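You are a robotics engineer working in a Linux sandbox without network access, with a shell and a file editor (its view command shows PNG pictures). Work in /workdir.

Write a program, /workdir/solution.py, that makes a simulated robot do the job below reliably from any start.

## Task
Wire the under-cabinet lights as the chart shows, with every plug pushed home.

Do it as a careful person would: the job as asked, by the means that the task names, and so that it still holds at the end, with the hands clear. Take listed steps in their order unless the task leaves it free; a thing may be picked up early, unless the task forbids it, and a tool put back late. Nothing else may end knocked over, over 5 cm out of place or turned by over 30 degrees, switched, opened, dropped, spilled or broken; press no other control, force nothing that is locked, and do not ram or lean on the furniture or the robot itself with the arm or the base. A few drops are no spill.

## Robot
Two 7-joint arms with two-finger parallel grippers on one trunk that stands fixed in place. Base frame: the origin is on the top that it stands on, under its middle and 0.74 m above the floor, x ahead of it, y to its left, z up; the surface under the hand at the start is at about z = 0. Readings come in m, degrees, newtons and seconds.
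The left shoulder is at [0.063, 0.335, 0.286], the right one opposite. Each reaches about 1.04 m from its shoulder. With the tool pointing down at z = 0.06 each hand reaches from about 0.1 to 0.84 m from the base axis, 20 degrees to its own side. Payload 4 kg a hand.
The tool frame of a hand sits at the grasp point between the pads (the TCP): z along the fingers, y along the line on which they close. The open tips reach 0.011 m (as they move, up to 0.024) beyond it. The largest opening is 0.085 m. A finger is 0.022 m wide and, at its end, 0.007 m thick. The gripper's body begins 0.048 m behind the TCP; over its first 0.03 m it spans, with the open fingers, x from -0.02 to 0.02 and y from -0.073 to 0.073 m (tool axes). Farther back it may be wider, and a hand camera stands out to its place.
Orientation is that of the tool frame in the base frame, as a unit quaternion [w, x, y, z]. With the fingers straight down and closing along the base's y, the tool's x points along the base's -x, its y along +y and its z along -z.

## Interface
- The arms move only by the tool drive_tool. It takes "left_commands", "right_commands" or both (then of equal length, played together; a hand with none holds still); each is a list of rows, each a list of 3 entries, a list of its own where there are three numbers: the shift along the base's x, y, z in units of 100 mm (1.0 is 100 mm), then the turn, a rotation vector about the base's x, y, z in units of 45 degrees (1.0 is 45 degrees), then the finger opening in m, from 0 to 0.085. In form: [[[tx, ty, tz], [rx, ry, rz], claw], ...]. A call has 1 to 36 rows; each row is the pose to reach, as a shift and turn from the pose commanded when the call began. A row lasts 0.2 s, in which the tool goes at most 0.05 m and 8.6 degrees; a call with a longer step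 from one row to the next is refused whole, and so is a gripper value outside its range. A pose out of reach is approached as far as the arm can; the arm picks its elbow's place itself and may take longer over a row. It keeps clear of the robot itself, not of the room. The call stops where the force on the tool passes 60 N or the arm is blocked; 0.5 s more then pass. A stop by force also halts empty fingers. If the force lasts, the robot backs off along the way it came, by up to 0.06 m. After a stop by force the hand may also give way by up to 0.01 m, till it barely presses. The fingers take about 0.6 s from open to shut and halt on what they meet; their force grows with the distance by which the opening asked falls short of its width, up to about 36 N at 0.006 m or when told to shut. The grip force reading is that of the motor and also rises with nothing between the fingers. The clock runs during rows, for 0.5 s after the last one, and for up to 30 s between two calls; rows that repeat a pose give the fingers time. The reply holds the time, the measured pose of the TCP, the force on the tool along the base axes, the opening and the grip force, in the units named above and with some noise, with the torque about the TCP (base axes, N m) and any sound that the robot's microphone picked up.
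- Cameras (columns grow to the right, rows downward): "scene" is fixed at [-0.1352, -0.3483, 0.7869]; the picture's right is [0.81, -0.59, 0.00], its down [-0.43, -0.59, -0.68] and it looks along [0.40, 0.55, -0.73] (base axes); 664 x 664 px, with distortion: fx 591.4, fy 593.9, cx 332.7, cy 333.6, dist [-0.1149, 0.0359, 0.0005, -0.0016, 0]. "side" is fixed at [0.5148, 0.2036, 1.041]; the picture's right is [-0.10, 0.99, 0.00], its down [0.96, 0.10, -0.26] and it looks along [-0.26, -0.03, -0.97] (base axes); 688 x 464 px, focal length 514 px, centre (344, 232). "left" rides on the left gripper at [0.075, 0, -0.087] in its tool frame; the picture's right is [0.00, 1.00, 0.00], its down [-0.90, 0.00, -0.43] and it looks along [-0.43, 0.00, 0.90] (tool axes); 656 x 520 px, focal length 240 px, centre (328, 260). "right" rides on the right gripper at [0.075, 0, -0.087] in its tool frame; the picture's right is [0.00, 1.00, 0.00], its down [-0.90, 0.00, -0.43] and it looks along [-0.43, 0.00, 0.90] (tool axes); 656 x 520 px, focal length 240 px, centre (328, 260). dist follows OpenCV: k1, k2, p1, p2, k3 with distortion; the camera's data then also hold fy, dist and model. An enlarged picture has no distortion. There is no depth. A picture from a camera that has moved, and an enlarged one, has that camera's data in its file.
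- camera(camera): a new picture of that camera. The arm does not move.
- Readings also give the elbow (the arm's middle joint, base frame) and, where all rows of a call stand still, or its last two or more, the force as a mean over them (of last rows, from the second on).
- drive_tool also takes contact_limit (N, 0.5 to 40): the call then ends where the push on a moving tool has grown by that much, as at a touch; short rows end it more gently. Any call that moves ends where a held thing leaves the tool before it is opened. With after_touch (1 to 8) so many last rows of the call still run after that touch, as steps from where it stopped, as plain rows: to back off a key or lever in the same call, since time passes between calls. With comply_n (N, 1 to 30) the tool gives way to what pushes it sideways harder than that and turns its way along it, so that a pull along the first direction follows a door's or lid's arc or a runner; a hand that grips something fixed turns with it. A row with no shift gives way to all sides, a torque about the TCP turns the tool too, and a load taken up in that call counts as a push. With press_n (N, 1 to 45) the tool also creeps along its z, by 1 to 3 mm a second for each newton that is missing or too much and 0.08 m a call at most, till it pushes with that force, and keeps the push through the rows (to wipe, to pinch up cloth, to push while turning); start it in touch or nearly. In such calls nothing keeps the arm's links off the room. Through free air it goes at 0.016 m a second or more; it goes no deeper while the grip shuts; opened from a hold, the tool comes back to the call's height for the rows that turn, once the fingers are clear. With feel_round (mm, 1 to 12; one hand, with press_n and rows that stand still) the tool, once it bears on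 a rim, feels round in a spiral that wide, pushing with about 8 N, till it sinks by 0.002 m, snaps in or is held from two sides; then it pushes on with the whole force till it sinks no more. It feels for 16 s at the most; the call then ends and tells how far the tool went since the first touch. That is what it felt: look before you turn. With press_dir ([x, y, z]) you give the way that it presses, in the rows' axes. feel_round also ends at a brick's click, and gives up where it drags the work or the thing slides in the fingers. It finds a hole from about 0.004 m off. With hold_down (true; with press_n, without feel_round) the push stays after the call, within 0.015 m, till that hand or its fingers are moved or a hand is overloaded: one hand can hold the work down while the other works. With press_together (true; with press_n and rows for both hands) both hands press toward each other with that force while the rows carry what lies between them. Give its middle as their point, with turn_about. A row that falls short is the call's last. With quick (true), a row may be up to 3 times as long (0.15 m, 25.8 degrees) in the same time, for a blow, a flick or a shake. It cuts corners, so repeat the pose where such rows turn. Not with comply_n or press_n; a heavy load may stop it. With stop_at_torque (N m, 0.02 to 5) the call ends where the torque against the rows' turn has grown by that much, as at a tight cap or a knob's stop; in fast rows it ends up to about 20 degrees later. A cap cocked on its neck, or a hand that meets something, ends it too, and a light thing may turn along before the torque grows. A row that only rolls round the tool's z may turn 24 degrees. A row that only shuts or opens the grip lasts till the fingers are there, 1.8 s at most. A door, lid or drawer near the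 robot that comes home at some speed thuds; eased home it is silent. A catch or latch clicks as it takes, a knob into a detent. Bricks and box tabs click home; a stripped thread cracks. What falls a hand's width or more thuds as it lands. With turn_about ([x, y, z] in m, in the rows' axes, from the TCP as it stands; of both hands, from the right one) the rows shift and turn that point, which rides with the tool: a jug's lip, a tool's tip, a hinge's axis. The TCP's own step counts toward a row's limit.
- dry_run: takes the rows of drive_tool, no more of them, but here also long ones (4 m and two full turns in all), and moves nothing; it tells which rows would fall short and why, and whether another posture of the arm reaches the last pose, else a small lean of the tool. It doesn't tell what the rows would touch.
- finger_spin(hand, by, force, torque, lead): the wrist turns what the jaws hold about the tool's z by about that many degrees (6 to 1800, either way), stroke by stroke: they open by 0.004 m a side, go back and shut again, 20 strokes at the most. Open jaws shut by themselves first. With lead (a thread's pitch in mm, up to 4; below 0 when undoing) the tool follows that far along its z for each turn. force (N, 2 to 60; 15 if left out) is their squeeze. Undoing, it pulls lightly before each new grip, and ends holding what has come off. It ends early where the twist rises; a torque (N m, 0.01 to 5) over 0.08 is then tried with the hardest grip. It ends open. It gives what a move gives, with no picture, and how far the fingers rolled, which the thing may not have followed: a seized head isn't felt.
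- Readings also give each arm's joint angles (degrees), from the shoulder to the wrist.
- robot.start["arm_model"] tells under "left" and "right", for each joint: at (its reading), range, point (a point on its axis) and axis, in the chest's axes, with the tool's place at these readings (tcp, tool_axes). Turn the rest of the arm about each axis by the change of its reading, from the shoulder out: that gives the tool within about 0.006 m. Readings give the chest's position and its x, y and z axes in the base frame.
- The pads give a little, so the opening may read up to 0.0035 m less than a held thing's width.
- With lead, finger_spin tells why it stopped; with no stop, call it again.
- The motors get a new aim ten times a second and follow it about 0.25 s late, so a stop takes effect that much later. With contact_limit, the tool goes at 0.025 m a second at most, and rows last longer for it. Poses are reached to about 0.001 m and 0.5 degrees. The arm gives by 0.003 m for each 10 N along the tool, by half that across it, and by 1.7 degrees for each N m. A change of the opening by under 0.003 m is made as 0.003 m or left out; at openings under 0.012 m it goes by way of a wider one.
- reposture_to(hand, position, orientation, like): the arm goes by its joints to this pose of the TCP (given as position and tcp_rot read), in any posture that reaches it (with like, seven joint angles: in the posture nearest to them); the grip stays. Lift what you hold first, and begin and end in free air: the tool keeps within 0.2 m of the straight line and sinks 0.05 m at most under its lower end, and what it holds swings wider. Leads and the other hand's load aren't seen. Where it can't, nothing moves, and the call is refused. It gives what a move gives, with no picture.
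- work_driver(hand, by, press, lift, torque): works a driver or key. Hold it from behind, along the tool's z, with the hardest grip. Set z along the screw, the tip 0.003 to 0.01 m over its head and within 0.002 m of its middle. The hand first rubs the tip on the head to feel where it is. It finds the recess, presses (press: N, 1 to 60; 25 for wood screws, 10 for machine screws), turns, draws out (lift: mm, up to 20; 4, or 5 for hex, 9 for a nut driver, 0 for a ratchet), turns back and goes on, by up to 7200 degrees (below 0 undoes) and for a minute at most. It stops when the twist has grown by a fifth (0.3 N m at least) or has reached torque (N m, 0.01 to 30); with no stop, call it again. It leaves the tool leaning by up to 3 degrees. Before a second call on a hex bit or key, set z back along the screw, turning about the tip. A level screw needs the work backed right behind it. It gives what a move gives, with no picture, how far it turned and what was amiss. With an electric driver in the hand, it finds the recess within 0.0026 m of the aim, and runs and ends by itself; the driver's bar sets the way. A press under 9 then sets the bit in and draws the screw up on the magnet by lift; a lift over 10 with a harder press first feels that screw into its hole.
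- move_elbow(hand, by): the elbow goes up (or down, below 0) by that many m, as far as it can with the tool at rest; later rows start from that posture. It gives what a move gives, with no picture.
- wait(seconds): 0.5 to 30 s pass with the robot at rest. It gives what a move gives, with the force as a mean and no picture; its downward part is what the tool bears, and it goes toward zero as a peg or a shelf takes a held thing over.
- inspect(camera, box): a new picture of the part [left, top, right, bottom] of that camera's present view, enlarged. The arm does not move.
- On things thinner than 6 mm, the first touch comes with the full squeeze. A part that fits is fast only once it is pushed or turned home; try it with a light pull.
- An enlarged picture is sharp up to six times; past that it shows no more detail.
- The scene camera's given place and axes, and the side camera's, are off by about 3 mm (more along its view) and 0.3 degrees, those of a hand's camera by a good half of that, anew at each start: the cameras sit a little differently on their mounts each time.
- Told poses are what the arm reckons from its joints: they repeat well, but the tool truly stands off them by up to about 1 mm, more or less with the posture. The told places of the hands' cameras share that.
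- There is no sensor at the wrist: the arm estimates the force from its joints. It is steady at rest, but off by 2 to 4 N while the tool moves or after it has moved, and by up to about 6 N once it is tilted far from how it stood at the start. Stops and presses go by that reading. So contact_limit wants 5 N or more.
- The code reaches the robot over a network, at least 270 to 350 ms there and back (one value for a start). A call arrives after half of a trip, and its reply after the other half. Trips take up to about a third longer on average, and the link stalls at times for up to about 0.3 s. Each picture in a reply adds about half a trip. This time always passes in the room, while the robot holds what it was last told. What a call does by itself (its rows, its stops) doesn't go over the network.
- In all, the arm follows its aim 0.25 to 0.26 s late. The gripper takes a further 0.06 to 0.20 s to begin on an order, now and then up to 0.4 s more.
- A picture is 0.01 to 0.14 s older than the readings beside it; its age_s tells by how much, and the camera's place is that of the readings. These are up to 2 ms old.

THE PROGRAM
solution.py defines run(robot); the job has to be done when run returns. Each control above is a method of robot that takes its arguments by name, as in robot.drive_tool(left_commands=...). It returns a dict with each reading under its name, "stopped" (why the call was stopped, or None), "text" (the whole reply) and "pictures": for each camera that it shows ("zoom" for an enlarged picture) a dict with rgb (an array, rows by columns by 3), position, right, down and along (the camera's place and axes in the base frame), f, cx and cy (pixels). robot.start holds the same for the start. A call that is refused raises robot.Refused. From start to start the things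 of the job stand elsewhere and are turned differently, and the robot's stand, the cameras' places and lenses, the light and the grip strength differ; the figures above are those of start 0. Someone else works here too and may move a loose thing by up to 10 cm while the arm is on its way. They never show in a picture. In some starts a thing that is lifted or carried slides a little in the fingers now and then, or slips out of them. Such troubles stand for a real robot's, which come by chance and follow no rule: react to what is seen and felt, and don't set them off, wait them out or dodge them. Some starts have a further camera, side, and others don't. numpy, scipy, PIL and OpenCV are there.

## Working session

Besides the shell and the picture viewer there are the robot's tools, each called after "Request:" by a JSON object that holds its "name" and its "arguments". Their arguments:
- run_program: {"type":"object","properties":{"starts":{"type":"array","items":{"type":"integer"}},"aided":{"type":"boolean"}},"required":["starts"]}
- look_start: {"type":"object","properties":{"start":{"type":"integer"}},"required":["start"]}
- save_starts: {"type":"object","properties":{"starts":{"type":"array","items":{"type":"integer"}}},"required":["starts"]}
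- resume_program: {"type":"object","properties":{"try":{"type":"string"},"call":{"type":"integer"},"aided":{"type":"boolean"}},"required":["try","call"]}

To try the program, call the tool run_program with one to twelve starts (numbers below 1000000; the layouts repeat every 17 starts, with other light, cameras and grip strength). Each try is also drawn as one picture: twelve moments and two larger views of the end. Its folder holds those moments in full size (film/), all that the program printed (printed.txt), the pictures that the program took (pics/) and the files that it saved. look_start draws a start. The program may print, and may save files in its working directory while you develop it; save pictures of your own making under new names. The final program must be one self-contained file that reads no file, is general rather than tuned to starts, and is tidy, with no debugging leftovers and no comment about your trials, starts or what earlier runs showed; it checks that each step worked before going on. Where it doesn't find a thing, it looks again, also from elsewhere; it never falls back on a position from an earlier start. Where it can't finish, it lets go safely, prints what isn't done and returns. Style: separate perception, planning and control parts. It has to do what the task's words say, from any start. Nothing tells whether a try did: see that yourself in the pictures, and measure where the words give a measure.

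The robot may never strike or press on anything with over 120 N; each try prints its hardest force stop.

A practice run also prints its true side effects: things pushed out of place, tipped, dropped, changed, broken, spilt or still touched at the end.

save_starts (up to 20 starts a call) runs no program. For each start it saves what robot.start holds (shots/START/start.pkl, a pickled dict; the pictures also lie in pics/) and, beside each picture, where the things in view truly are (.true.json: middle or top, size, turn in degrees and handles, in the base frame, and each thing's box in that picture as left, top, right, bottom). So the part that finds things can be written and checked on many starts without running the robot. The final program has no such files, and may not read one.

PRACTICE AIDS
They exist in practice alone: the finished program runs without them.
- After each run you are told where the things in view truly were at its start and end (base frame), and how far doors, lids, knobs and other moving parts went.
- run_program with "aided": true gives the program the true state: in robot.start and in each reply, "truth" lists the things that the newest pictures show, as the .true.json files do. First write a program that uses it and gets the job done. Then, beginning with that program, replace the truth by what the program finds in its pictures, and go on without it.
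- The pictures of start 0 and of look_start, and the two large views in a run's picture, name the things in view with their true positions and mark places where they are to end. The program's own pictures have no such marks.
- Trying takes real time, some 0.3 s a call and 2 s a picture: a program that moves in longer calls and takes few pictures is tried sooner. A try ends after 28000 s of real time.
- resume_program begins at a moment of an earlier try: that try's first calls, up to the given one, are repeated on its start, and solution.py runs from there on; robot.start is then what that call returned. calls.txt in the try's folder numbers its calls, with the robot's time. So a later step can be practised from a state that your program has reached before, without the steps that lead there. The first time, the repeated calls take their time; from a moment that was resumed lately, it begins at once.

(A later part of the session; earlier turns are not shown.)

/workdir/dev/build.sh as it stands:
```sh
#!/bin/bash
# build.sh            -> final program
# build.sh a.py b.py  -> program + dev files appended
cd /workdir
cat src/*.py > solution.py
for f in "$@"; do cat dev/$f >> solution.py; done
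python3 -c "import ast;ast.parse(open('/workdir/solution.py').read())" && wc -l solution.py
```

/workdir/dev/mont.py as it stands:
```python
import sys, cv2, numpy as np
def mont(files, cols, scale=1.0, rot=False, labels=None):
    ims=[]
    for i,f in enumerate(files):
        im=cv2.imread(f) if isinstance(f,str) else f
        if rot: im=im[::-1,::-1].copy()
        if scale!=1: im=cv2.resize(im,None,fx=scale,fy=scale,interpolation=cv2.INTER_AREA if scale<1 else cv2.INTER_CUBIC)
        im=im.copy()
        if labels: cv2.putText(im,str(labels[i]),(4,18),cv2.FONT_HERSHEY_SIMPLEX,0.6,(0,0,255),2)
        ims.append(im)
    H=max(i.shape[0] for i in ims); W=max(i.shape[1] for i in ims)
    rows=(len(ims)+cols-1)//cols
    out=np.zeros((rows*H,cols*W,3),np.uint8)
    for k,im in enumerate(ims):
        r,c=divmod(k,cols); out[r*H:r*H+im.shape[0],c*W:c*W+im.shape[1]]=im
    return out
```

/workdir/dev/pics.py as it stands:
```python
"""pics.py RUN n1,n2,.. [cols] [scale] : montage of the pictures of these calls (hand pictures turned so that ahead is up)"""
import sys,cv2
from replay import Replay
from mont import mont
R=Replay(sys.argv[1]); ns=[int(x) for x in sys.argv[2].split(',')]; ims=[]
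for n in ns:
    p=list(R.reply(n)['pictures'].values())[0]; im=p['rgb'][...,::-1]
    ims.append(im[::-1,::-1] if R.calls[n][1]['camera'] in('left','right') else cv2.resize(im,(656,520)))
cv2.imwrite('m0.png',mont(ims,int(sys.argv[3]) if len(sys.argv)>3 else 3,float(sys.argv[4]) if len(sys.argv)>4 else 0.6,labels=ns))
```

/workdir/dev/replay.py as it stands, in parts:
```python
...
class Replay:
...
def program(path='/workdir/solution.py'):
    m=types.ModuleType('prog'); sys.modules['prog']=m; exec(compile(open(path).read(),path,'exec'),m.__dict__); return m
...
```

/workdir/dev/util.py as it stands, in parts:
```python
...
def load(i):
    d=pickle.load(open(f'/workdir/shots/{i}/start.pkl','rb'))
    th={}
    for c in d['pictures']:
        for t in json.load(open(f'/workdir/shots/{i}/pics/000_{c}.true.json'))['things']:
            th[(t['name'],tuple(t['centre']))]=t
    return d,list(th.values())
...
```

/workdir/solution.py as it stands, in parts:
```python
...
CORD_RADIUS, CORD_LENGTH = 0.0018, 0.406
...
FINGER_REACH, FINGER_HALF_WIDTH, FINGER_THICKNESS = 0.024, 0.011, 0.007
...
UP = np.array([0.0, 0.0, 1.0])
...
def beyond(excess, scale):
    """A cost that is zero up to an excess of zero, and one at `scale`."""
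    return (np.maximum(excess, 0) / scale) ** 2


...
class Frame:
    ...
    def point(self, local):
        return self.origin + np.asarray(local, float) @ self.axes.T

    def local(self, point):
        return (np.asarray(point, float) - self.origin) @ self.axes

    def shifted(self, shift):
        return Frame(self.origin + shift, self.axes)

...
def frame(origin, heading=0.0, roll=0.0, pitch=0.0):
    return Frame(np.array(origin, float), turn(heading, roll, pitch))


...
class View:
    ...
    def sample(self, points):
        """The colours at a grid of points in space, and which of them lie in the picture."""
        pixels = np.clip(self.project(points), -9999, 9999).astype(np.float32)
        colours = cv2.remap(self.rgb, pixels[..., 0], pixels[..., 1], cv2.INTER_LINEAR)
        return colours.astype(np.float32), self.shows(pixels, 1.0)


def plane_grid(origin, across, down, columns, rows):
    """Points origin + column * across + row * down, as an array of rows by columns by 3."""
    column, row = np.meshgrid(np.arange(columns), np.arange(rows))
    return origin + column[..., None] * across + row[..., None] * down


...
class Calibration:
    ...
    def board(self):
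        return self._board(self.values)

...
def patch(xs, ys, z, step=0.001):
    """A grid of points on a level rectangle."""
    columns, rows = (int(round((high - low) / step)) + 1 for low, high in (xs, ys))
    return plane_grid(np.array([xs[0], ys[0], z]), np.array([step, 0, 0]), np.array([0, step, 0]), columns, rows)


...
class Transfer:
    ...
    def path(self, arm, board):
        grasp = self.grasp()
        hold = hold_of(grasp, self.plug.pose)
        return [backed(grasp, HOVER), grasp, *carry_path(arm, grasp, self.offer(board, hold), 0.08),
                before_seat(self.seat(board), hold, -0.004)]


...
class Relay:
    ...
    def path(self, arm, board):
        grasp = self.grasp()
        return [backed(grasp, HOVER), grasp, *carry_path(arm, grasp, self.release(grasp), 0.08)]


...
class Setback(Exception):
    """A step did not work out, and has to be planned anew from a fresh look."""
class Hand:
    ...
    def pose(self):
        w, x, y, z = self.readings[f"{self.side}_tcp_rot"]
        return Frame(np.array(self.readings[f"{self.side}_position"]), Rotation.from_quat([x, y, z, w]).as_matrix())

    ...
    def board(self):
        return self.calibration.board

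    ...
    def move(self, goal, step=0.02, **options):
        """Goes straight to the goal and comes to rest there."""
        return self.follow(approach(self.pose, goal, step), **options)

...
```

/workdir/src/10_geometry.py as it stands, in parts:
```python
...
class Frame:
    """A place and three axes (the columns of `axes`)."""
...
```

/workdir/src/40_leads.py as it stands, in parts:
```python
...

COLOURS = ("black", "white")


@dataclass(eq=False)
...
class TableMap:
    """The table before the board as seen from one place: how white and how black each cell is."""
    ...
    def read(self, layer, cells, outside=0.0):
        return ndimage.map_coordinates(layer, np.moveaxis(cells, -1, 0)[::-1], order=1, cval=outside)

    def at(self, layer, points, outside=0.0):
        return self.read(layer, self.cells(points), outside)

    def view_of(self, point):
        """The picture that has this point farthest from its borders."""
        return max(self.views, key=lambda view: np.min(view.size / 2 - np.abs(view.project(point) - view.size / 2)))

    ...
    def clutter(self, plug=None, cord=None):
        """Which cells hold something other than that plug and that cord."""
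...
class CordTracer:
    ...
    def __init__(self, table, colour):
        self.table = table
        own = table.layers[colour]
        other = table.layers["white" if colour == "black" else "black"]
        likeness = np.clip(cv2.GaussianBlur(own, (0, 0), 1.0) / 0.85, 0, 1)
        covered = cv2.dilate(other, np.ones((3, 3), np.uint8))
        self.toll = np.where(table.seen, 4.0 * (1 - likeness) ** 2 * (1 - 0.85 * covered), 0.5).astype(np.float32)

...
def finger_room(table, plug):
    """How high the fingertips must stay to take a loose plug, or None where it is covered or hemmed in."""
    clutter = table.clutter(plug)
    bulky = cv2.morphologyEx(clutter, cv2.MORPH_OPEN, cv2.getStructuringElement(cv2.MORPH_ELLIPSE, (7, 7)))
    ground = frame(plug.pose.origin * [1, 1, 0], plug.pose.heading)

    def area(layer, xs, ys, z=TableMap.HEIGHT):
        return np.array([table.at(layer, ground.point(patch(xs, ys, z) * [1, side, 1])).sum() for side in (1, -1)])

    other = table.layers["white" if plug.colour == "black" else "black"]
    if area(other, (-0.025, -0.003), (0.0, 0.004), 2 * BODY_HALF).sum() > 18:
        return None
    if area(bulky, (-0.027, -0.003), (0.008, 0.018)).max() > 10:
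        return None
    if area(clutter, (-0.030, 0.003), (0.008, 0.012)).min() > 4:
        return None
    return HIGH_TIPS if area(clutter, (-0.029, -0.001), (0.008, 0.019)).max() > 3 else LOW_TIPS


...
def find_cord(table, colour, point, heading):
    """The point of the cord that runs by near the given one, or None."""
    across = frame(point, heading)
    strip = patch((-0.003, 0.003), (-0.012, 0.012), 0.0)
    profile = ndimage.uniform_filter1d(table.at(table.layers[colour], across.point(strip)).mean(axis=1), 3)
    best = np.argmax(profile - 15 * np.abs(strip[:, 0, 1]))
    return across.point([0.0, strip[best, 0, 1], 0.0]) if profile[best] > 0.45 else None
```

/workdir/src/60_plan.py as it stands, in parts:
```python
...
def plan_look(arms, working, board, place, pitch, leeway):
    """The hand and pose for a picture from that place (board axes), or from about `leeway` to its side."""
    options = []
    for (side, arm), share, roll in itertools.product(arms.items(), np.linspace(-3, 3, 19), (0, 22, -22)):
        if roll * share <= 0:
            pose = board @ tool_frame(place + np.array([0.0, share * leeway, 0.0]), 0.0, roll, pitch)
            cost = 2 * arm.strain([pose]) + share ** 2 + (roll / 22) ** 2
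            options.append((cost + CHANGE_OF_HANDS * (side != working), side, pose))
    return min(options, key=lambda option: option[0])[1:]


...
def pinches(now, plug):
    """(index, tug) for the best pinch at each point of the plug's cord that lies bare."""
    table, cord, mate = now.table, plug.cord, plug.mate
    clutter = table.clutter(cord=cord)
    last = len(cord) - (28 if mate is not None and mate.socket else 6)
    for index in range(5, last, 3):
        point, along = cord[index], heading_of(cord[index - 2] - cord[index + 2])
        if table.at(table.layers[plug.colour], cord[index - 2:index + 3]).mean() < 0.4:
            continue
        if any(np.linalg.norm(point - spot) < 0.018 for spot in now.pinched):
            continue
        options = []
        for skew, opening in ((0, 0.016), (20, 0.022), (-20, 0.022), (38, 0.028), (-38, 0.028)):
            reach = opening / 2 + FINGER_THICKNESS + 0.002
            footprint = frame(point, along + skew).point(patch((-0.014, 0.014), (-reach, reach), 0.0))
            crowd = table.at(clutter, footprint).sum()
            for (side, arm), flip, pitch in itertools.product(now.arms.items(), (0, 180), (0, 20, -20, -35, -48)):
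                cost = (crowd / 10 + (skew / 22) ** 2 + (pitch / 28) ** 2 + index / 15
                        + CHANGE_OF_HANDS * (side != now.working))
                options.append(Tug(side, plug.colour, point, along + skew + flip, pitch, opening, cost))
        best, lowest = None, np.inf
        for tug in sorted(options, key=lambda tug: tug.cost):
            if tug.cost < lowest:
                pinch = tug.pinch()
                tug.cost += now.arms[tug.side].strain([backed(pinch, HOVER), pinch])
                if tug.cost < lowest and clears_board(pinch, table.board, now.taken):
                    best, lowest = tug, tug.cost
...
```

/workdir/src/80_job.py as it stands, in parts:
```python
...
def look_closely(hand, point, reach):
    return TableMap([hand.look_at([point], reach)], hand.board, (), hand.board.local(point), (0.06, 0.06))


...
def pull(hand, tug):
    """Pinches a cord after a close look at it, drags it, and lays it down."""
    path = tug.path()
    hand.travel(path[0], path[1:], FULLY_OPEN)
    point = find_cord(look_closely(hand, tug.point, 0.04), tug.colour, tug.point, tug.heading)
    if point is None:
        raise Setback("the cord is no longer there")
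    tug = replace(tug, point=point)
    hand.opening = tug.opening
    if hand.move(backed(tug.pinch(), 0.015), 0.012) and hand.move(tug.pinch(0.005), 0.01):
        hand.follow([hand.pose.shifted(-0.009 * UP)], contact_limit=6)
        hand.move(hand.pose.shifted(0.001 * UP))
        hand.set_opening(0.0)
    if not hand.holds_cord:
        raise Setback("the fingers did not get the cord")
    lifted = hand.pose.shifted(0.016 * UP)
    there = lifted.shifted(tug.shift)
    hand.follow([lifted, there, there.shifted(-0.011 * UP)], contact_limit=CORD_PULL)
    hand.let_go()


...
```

View /workdir/dev/m1.png

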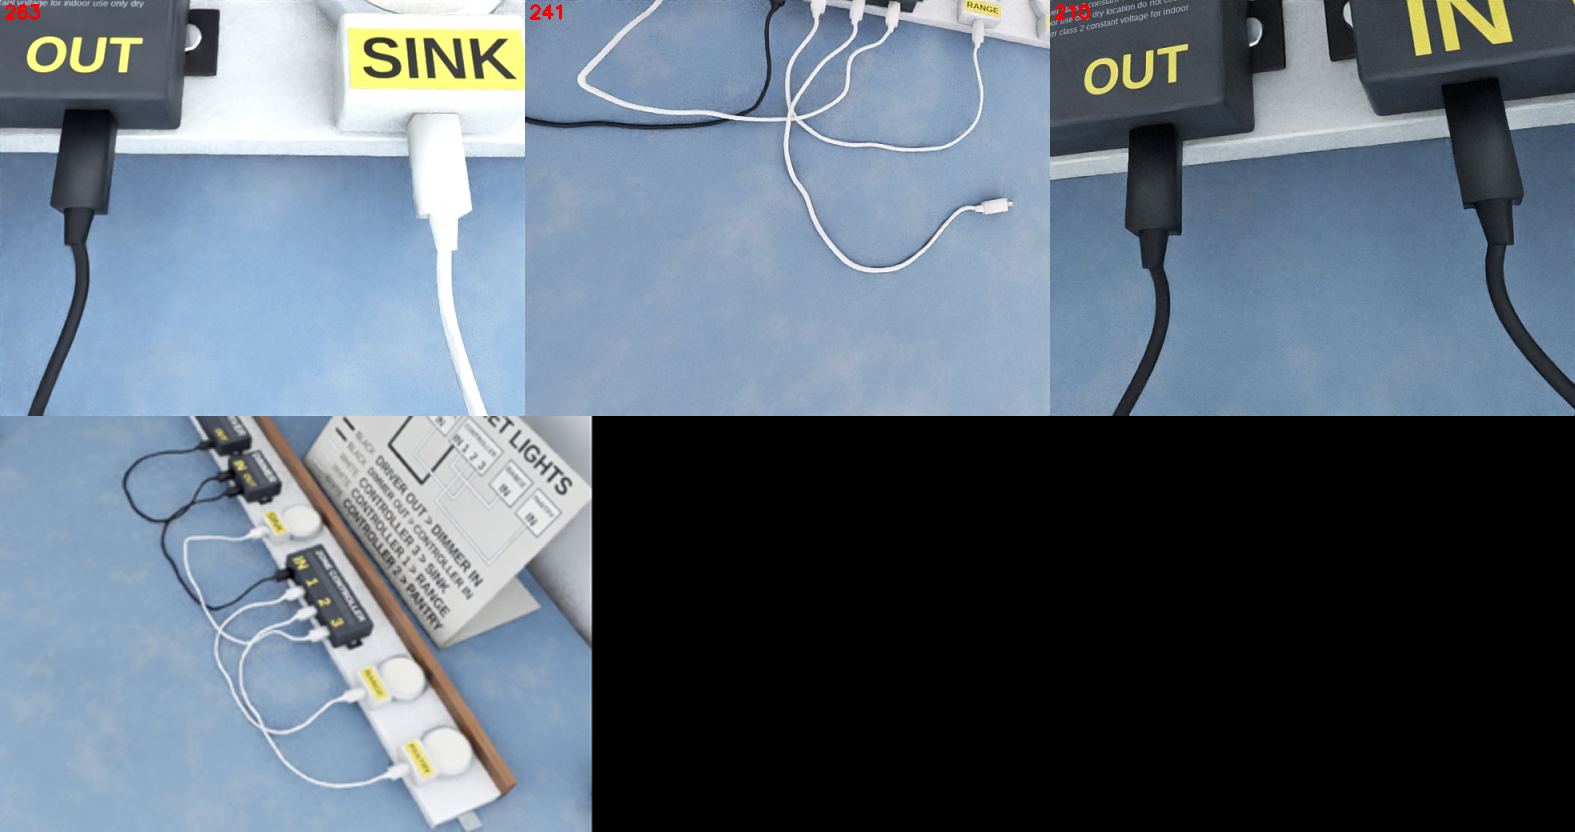

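View /workdir/dev/m0.png

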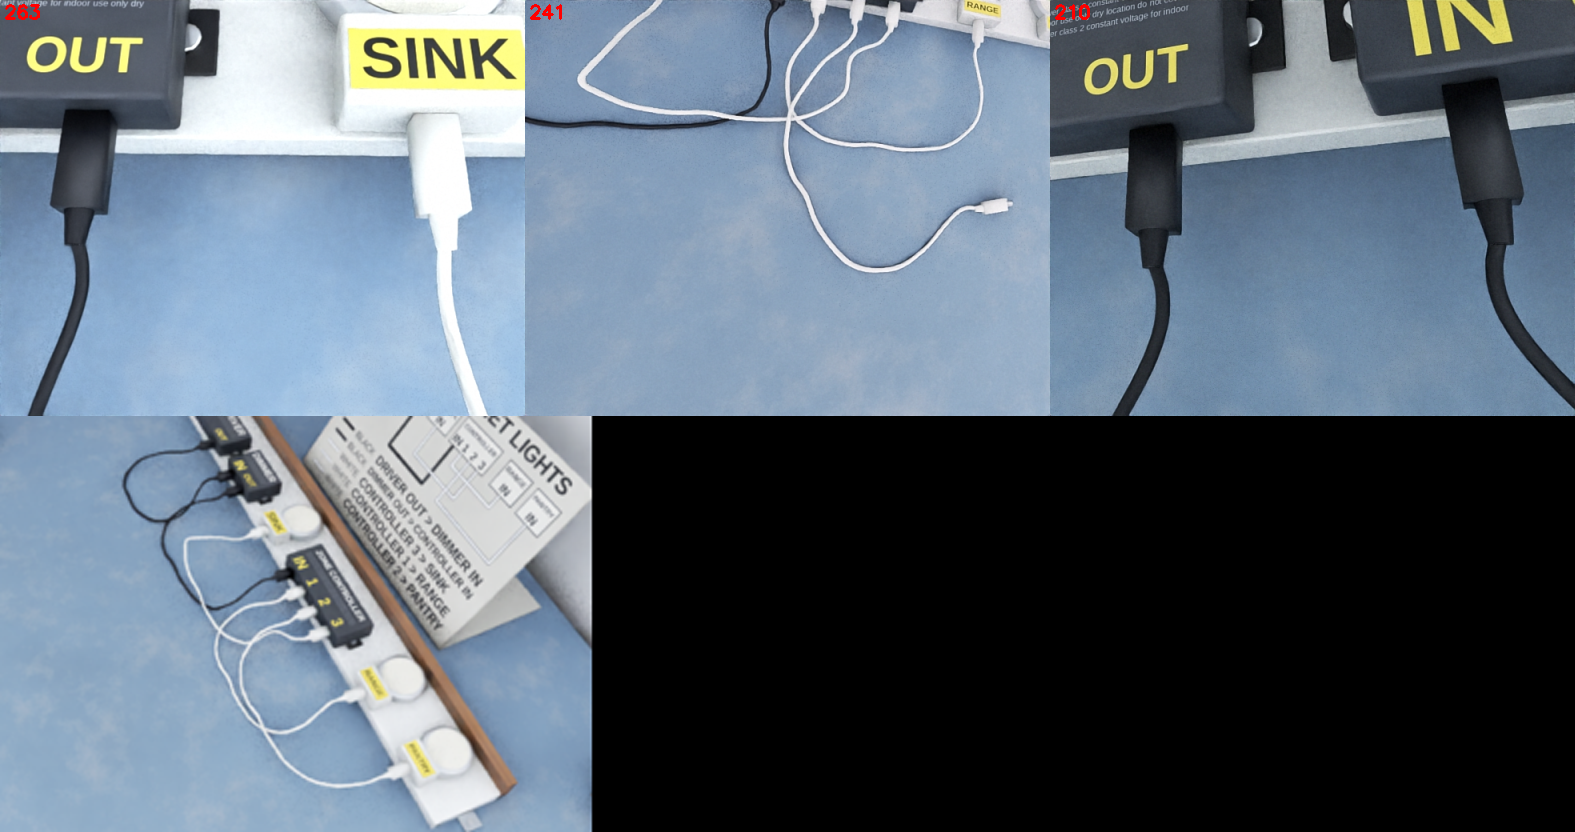

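```bash
cd /workdir/dev; python3 pics.py 019_start4092 124,127 2 0.9; cp m0.png m1.png; python3 pics.py 019_start4095 105,108 2 0.9; python3 -c "
import cv2,numpy as np
a,b=cv2.imread('m1.png'),cv2.imread('m0.png'); cv2.imwrite('m0.png',np.vstack([a,b]))"
```

```text
(no output)
```

View /workdir/dev/m0.png

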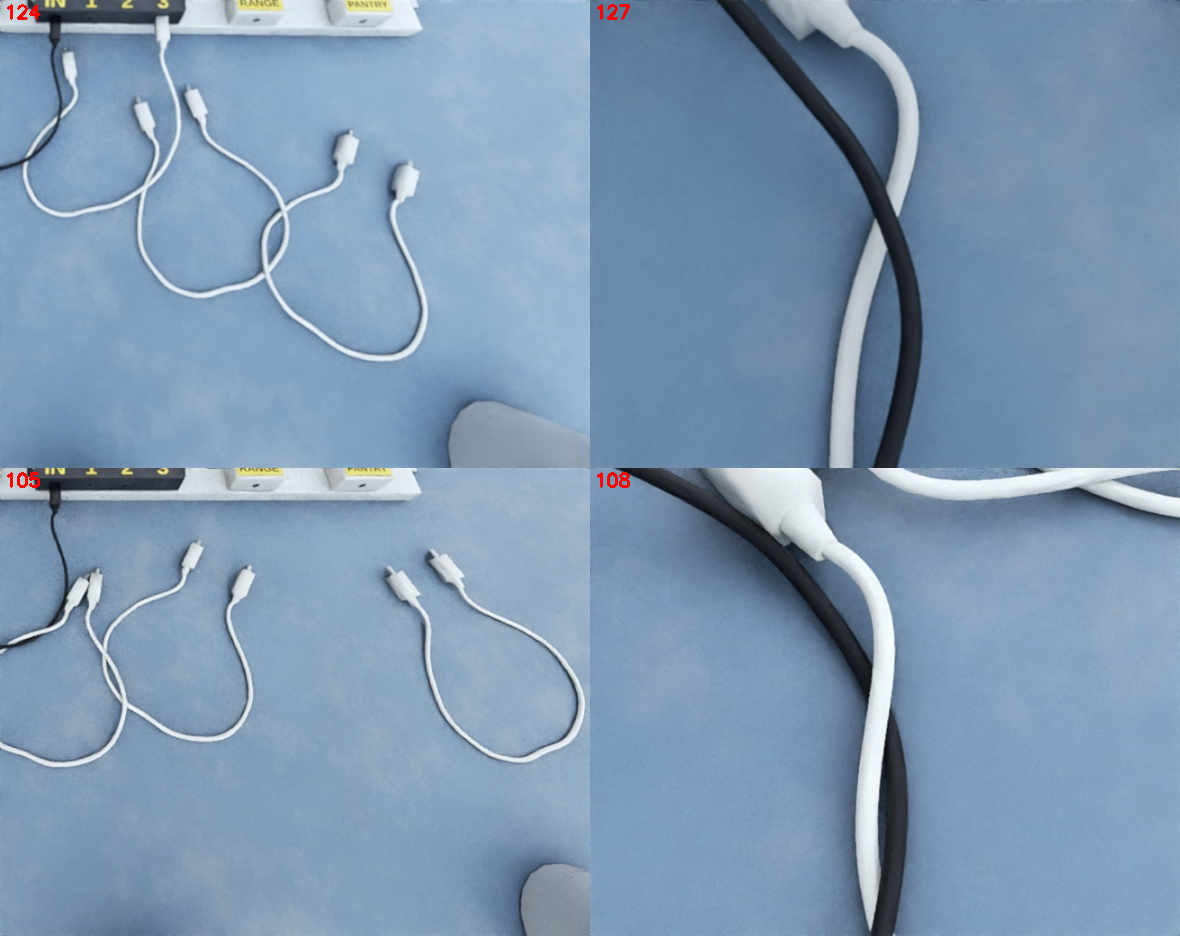

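```bash
cd /workdir; for r in runs/01[89]*; do grep -B3 "did not get the cord" $r/log.txt | grep -v raised | sed 's/\["stopped.*/STOP/' | cut -c1-150 | tail -n +1 | sed "s|^|$(basename $r) |"; done; cat dev/replay.py; cat dev/t_touch.py
```

```text
019_start4085    #122 t259.8 r 1 {'contact_limit': 6} [ 0.2667 -0.0221  0.0263] [-29.1   0.2   0.2] F [0.9, -1.3, 1.6] w 0.016 j7 47.4 STOP
019_start4085    #123 t261.2 r 2  [ 0.2667 -0.0222  0.0265] [-29.1   0.1   0.1] F [1.3, -1.3, 0.5] w 0.016 j7 47.5 
019_start4085    #124 t262.9 r 3  [ 0.2667 -0.0222  0.0264] [-29.1   0.1   0.1] F [1.4, -0.9, -0.4] w 0.0 j7 47.5 
019_start4092    #118 t246.4 r 1 {'contact_limit': 6} [ 0.349  -0.0003  0.0275] [-30.7  -0.   -0.1] F [0.8, 0.4, 1.8] w 0.0156 j7 69.1 STOP
019_start4092    #119 t247.7 r 2  [ 0.3485 -0.0007  0.0281] [-30.7  -0.1  -0.1] F [1.1, -0.1, 1.2] w 0.0156 j7 69.1 
019_start4092    #120 t249.3 r 3  [ 0.3494 -0.0001  0.0294] [-30.7   0.1  -0. ] F [2.1, 1.1, 1.1] w 0.0 j7 69.1 
019_start4093    #106 t244.8 r 1 {'contact_limit': 6} [0.2731 0.2475 0.0245] [ 5.3  0.  -0.5] F [-0.7, 0.1, 0.3] w 0.0156 j7 95.7 STOP
019_start4093    #107 t246.0 r 2  [0.273  0.2476 0.0256] [ 5.3  0.  -0.5] F [-0.9, 0.8, -0.8] w 0.0156 j7 95.7 
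019_start4093    #108 t247.6 r 3  [0.273  0.2477 0.0256] [ 5.3  0.  -0.5] F [-0.9, 0.7, -0.8] w 0.0 j7 95.7 
019_start4094    #127 t278.5 l 1 {'contact_limit': 6} [0.2729 0.1197 0.0296] [152.9   0.1  20.1] F [0.0, -1.2, 2.6] w 0.0156 j7 -4.4 STOP
019_start4094    #128 t279.8 l 2  [0.2727 0.1206 0.0298] [152.9   0.1  20.1] F [-0.3, -2.5, 1.0] w 0.0156 j7 -4.4 
019_start4094    #129 t281.6 l 3  [0.2724 0.1206 0.0299] [152.9   0.1  20.1] F [0.3, -1.0, -0.2] w 0.0 j7 -4.4 
"""replay.py RUN : runs the current solution.py against a recorded try (as long as the calls agree in kind)."""
import sys,glob,pickle,os,types,cv2,numpy as np
class Replay:
    class Refused(Exception): pass
    def __init__(s,run,upto=None):
        s.dir=sorted(glob.glob('/workdir/runs/%s*'%run))[-1]; s.calls=pickle.load(open(s.dir+'/rec.pkl','rb')); s.log_name='/workdir/dev/replay.txt'
        s.files=[f for f in sorted(glob.glob(s.dir+'/pics/*.png'),key=lambda f:int(os.path.basename(f).split('_')[0])) if not os.path.basename(f).startswith('000_')]
        s.start=s.calls[0][2]; s.n=0; s.upto=upto; k=0; s.pic_of={}
        for c,p in s.start['pictures'].items(): p['rgb']=cv2.imread(f'{s.dir}/pics/000_{c}.png')[...,::-1].copy()
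        for n,(name,kw,r) in enumerate(s.calls):
            if n and isinstance(r,dict) and r.get('pictures'): s.pic_of[n]=k; k+=1
    def reply(s,n):
        r=s.calls[n][2]
        if n in s.pic_of:
            r=dict(r); r['pictures']={c:dict(p,rgb=cv2.imread(s.files[s.pic_of[n]])[...,::-1].copy()) for c,p in r['pictures'].items()}
        return r
    def __getattr__(s,name):
        def call(**kw):
            s.n+=1
            if s.n>=len(s.calls) or s.calls[s.n][0]!=name or (s.upto and s.n>s.upto): print('replay ends at',s.n); raise sys.modules['prog'].DevStop()
            if isinstance(s.calls[s.n][2],str): raise s.Refused(s.calls[s.n][2])
            return s.reply(s.n)
        return call
def program(path='/workdir/solution.py'):
    m=types.ModuleType('prog'); sys.modules['prog']=m; exec(compile(open(path).read(),path,'exec'),m.__dict__); return m
def capture(run,names,upto=None,path=None):
    """Replays with the try's own program (or another), and gives the arguments and results of the named functions."""
    R=Replay(run,upto); m=program(path or R.dir+'/solution.py'); got={n:[] for n in names}
    for n in names:
        owner,attr=(getattr(m,n.split('.')[0]),n.split('.')[1]) if '.' in n else (m,n)
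        def wrap(f,n=n):
            def g(*a,**k):
                e=[a,None,R.n,m.REC.truth]; got[n].append(e); e[1]=f(*a,**k); return e[1]
            return g
        setattr(owner,attr,wrap(getattr(owner,attr)))
    m.run(R); return got
if __name__=='__main__':
    program().run(Replay(sys.argv[1],int(sys.argv[2]) if len(sys.argv)>2 else None))
import sys,pickle,glob; sys.path.insert(0,'/workdir/dev')
import numpy as np, cv2, replay
new=replay.program(); crops=[]; seen=set()
for run in sys.argv[1:]:
    R=replay.Replay(run); m=replay.program(R.dir+'/solution.py'); f=m.Job.survey; counts=[]
    def survey(job,y):
        t=f(job,y); T=new.TableMap.__new__(new.TableMap); T.__dict__.update(t.__dict__)
        for p in job.loose:
            rim=cv2.dilate(T.cover(p),cv2.getStructuringElement(cv2.MORPH_ELLIPSE,(5,5))); k=int(np.sum(rim*T.clutter(p,p.cord[:6])))
            a,b=m.finger_room(t,p),new.finger_room(T,p); counts.append(k)
            key=(run,tuple((p.middle[:2]/0.012).round()),k>8,a==b)
            if (k>3 or a!=b) and key not in seen:
                seen.add(key); v=t.view_of(p.middle)
                g=new.plane_grid(p.middle-0.04*(t.board.axes[:,0]+t.board.axes[:,1]),t.board.axes[:,0]*0.0005,t.board.axes[:,1]*0.0005,160,160)
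                c=np.ascontiguousarray(v.sample(g)[0].astype(np.uint8)[::-1,:,::-1]); cv2.putText(c,f'{run[-4:]} {R.n} k{k}',(2,12),0,0.42,(0,0,255),1); cv2.putText(c,f'{a}>{b}',(2,155),0,0.42,(0,255,255),1); crops.append(c)
        return t
    m.Job.survey=survey; m.run(R); print(run,len(counts),'flagged',sum(k>8 for k in counts))
while len(crops)%9: crops.append(np.zeros((160,160,3),np.uint8))
cv2.imwrite('/workdir/dev/m0.png',np.vstack([np.hstack(crops[i:i+9]) for i in range(0,len(crops),9)]))
```

```bash
cd /workdir/dev; cat > t_pinch.py <<'E'
import sys,pickle,glob,os; sys.path.insert(0,'/workdir/dev')
import numpy as np, cv2, replay
run=sys.argv[1]; out=[]
R=replay.Replay(run); m=replay.program(R.dir+'/solution.py')
pull,fc,pt=m.pull,m.find_cord,m.plan_tug; cur={}; plans=[]
def plan_tug(now,plug,socket):
    t=pt(now,plug,socket)
    if t is not None: plans.append((t,now.table,plug.cord.copy()))
    return t
def strip(t): return dict(low=t.low,seen=t.seen,layers=t.layers,board=(t.board.origin,t.board.axes),eye=t.views[0].camera.origin)
def find_cord(table,colour,point,heading):
    p=fc(table,colour,point,heading); cur.update(close=strip(table),found=p,n=R.n)
    g=m.frame(point if p is None else p,heading).point(m.patch((-0.03,0.03),(-0.03,0.03),0.0,0.0004))
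    cur['crop']=table.views[0].sample(g)[0].astype(np.uint8); return p
def pull2(hand,tug):
    cur.clear(); e=next(e for e in plans[::-1] if e[0] is tug); res='ok'
    try: pull(hand,tug)
    except m.Setback as s: res='miss'; raise
    finally:
        if hand.unseated_a_plug: res='POP'
        out.append(dict(cur,run=run,res=res,colour=tug.colour,point=tug.point,heading=tug.heading,opening=tug.opening,pitch=tug.pitch,cost=tug.cost,wide=strip(e[1]),cord=e[2]))
m.pull,m.find_cord,m.plan_tug=pull2,find_cord,plan_tug
m.run(R); pickle.dump(out,open(f'/tmp/pinch_{run}.pkl','wb')); print(run,len(out))
E
ls ../runs | grep -E '^01[89]' | xargs -P2 -n1 python3 t_pinch.py
```

```text
018_start3010 1
018_start3009 2
018_start3012 0
018_start3013 2
018_start3017 0
018_start3018 8
018_start3019 2
018_start3020 4
019_start4082 1
019_start4085 2
019_start4086 4
019_start4087 0
019_start4092 3
019_start4093 2
019_start4094 2
019_start4095 1
019_start4096 4
```

```bash
cd /workdir/dev; cat > t_pinch2.py <<'E'
import sys,pickle,glob,types; sys.path.insert(0,'/workdir/dev')
import numpy as np, cv2, replay
m=replay.program()
def table(d):
    T=m.TableMap.__new__(m.TableMap); T.low,T.seen,T.layers=d['low'],d['seen'],d['layers']; T.board=m.Frame(*d['board'])
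    T.views=[types.SimpleNamespace(camera=types.SimpleNamespace(origin=d['eye']))]; return T
crops=[]
for f in sorted(glob.glob('/tmp/pinch_*.pkl')):
    for e in pickle.load(open(f,'rb')):
        if 'close' not in e: continue
        p=e['found'] if e['found'] is not None else e['point']; C,W=table(e['close']),table(e['wide'])
        reach=e['opening']/2+0.002
        def widths(T,p):
            g=m.frame(p,e['heading']).point(m.patch((-0.011,0.011),(-reach,reach),0.0))
            o='white' if e['colour']=='black' else 'black'
            return [T.at((T.layers[c]>0.7).astype(np.float32),g).sum(axis=0).mean() for c in (e['colour'],o)]
        a,b=widths(C,p),widths(W,e['point'])
        c=np.ascontiguousarray(e['crop'][...,::-1]); r=int(reach/0.0004); cv2.rectangle(c,(75-27,75-r),(75+27,75+r),(0,255,0),1)
        for k,t in enumerate([f"{e['run'][-4:]} {e['res']}",'c %.1f %.1f'%tuple(a)]): cv2.putText(c,t,(2,12+14*k),0,0.45,(0,0,255),1)
        cv2.putText(c,'w %.1f %.1f'%tuple(b),(2,146),0,0.45,(0,255,255),1); crops.append(c)
while len(crops)%8: crops.append(np.zeros_like(crops[0]))
cv2.imwrite('m0.png',np.vstack([np.hstack(crops[i:i+8]) for i in range(0,len(crops),8)]))
E
python3 t_pinch2.py
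```

```text
(no output)
```

View /workdir/dev/m0.png

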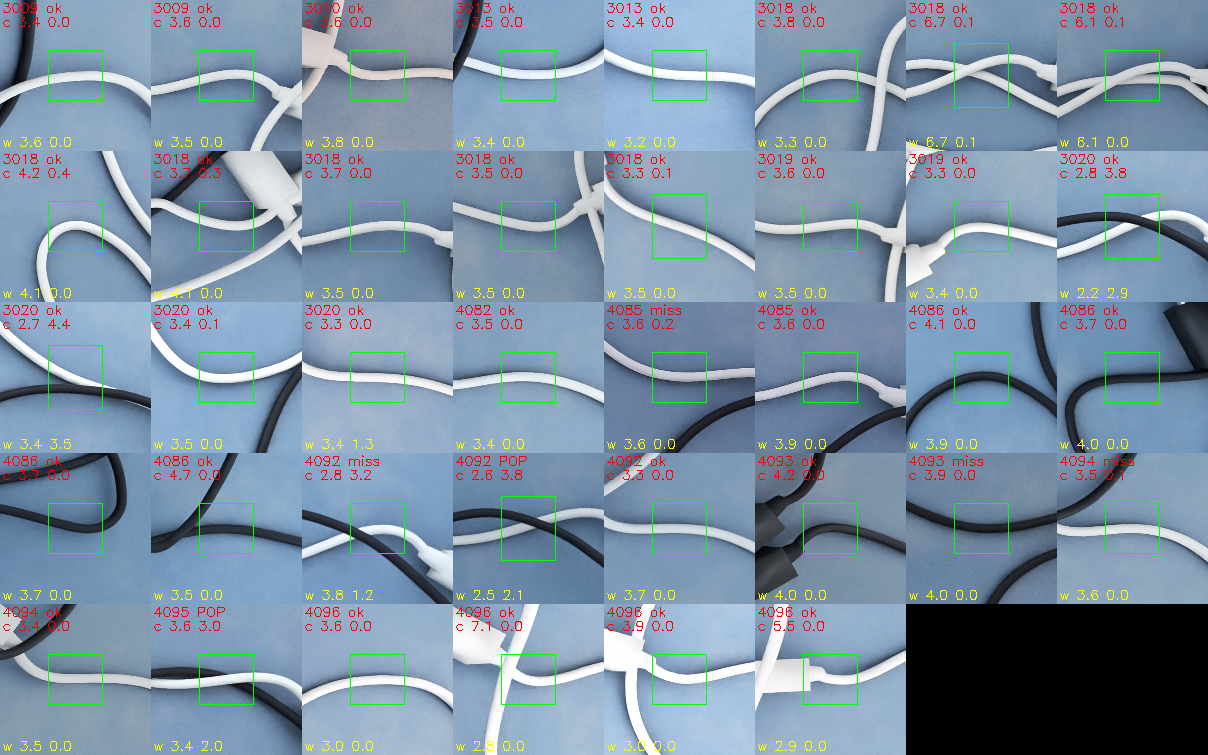

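```bash
cd /workdir; python3 - <<'E'
def sub(p,old,new):
    s=open(p).read(); assert s.count(old)==1,(p,old,s.count(old)); open(p,'w').write(s.replace(old,new))
p='src/40_leads.py'
sub(p,'COLOURS = ("black", "white")\n','COLOURS = ("black", "white")\nOTHER_COLOUR = {"black": "white", "white": "black"}\n')
sub(p,'''        own = table.layers[colour]
        other = table.layers["white" if colour == "black" else "black"]
''','''        own, other = table.layers[colour], table.layers[OTHER_COLOUR[colour]]
''')
sub(p,'''    other = table.layers["white" if plug.colour == "black" else "black"]
    if area(other, (-0.025''','''    if area(table.layers[OTHER_COLOUR[plug.colour]], (-0.025''')
sub(p,'''    return across.point([0.0, strip[best, 0, 1], 0.0]) if profile[best] > 0.45 else None
''','''    return across.point([0.0, strip[best, 0, 1], 0.0]) if profile[best] > 0.45 else None


def cords_between_pads(table, point, heading):
    """How many cords' worth of things the pads would shut on at that point."""
    pads = frame(point, heading).point(patch((-FINGER_HALF_WIDTH, FINGER_HALF_WIDTH), (-0.01, 0.01), 0.0))
    taken = sum(table.at((layer > 0.7).astype(np.float32), pads) for layer in table.layers.values())
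    return taken.sum(axis=0).mean() * table.CELL / (2 * CORD_RADIUS)
''')
p='src/60_plan.py'
sub(p,'''    clutter = table.clutter(cord=cord)
''','''    clutter = np.maximum(table.clutter(cord=cord), table.layers[OTHER_COLOUR[plug.colour]] > 0.7)
''')
sub(p,'''        options = []
        for skew, opening in''','''        options, spot_cost = [], index / 15 + beyond(cords_between_pads(table, point, along) - 1.15, 0.17)
        for skew, opening in''')
sub(p,'''                cost = (crowd / 10 + (skew / 22) ** 2 + (pitch / 28) ** 2 + index / 15
''','''                cost = (spot_cost + crowd / 10 + (skew / 22) ** 2 + (pitch / 28) ** 2
''')
p='src/80_job.py'
sub(p,'''    point = find_cord(look_closely(hand, tug.point, 0.04), tug.colour, tug.point, tug.heading)
    if point is None:
        raise Setback("the cord is no longer there")
''','''    table = look_closely(hand, tug.point, 0.04)
    point = find_cord(table, tug.colour, tug.point, tug.heading)
    if point is None:
        raise Setback("the cord is no longer there")
    if cords_between_pads(table, point, tug.heading) > 1.5:
        raise Setback("the fingers would catch another cord as well")
''')
sub(p,'hand.move(hand.pose.shifted(0.001 * UP))','hand.move(hand.pose.shifted(0.0005 * UP))')
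E
dev/build.sh hooks.py spies.py; cd dev; cat > t_replan.py <<'E'
"""re-plans every recorded tug with the present program"""
import sys,pickle,time; sys.path.insert(0,'/workdir/dev')
import numpy as np, cv2, replay
run=sys.argv[1]; new=replay.program(); R=replay.Replay(run); m=replay.program(R.dir+'/solution.py'); pt=m.plan_tug; crops=[]
def plan_tug(now,plug,socket):
    t=pt(now,plug,socket); t0=time.process_time(); u=new.plan_tug(now,plug,socket); dt=time.process_time()-t0
    if t is not None and (u is None or np.linalg.norm(t.point-u.point)>0.002):
        T=now.table; v=T.view_of(plug.middle); c0=t.point
        g=new.plane_grid(c0-0.13*(T.board.axes[:,0]+T.board.axes[:,1]),T.board.axes[:,0]*0.001,T.board.axes[:,1]*0.001,260,260)
        c=np.zeros((260,260,3),np.uint8)
        for v in T.views:
            col,seen=v.sample(g); c[seen]=col[seen][:,::-1]
        def px(p): return tuple(np.int32((T.board.local(p)-T.board.local(c0))[:2]*1000+130).tolist())
        for k,col in ((t,(0,0,255)),(u,(0,255,0))):
            if k is not None: cv2.circle(c,px(k.point),8,col,1); cv2.arrowedLine(c,px(k.point),px(k.point+k.shift),col,1)
        cv2.circle(c,px(plug.middle),4,(255,0,255),-1)
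        cv2.putText(c,f'{run[-4:]} {R.n} {t.cost:.1f}>{u.cost if u else -1:.1f} {dt:.1f}s',(2,12),0,0.45,(0,255,255),1); crops.append(c)
    return t
m.plan_tug=plan_tug; m.run(R); pickle.dump(crops,open(f'/tmp/replan_{run}.pkl','wb'))
E
rm -f /tmp/replan_*; for r in 018_start3018 018_start3020 019_start4092 019_start4095 019_start4096 019_start4086 019_start4085 019_start4093; do echo $r; done | xargs -P2 -n1 python3 t_replan.py; python3 -c "
import glob,pickle,numpy as np,cv2
crops=[c for f in sorted(glob.glob('/tmp/replan_*')) for c in pickle.load(open(f,'rb'))]
while len(crops)%5: crops.append(np.zeros_like(crops[0]))
cv2.imwrite('m0.png',np.vstack([np.hstack(crops[i:i+5]) for i in range(0,len(crops),5)]))"
```

```text
2132 solution.py
```

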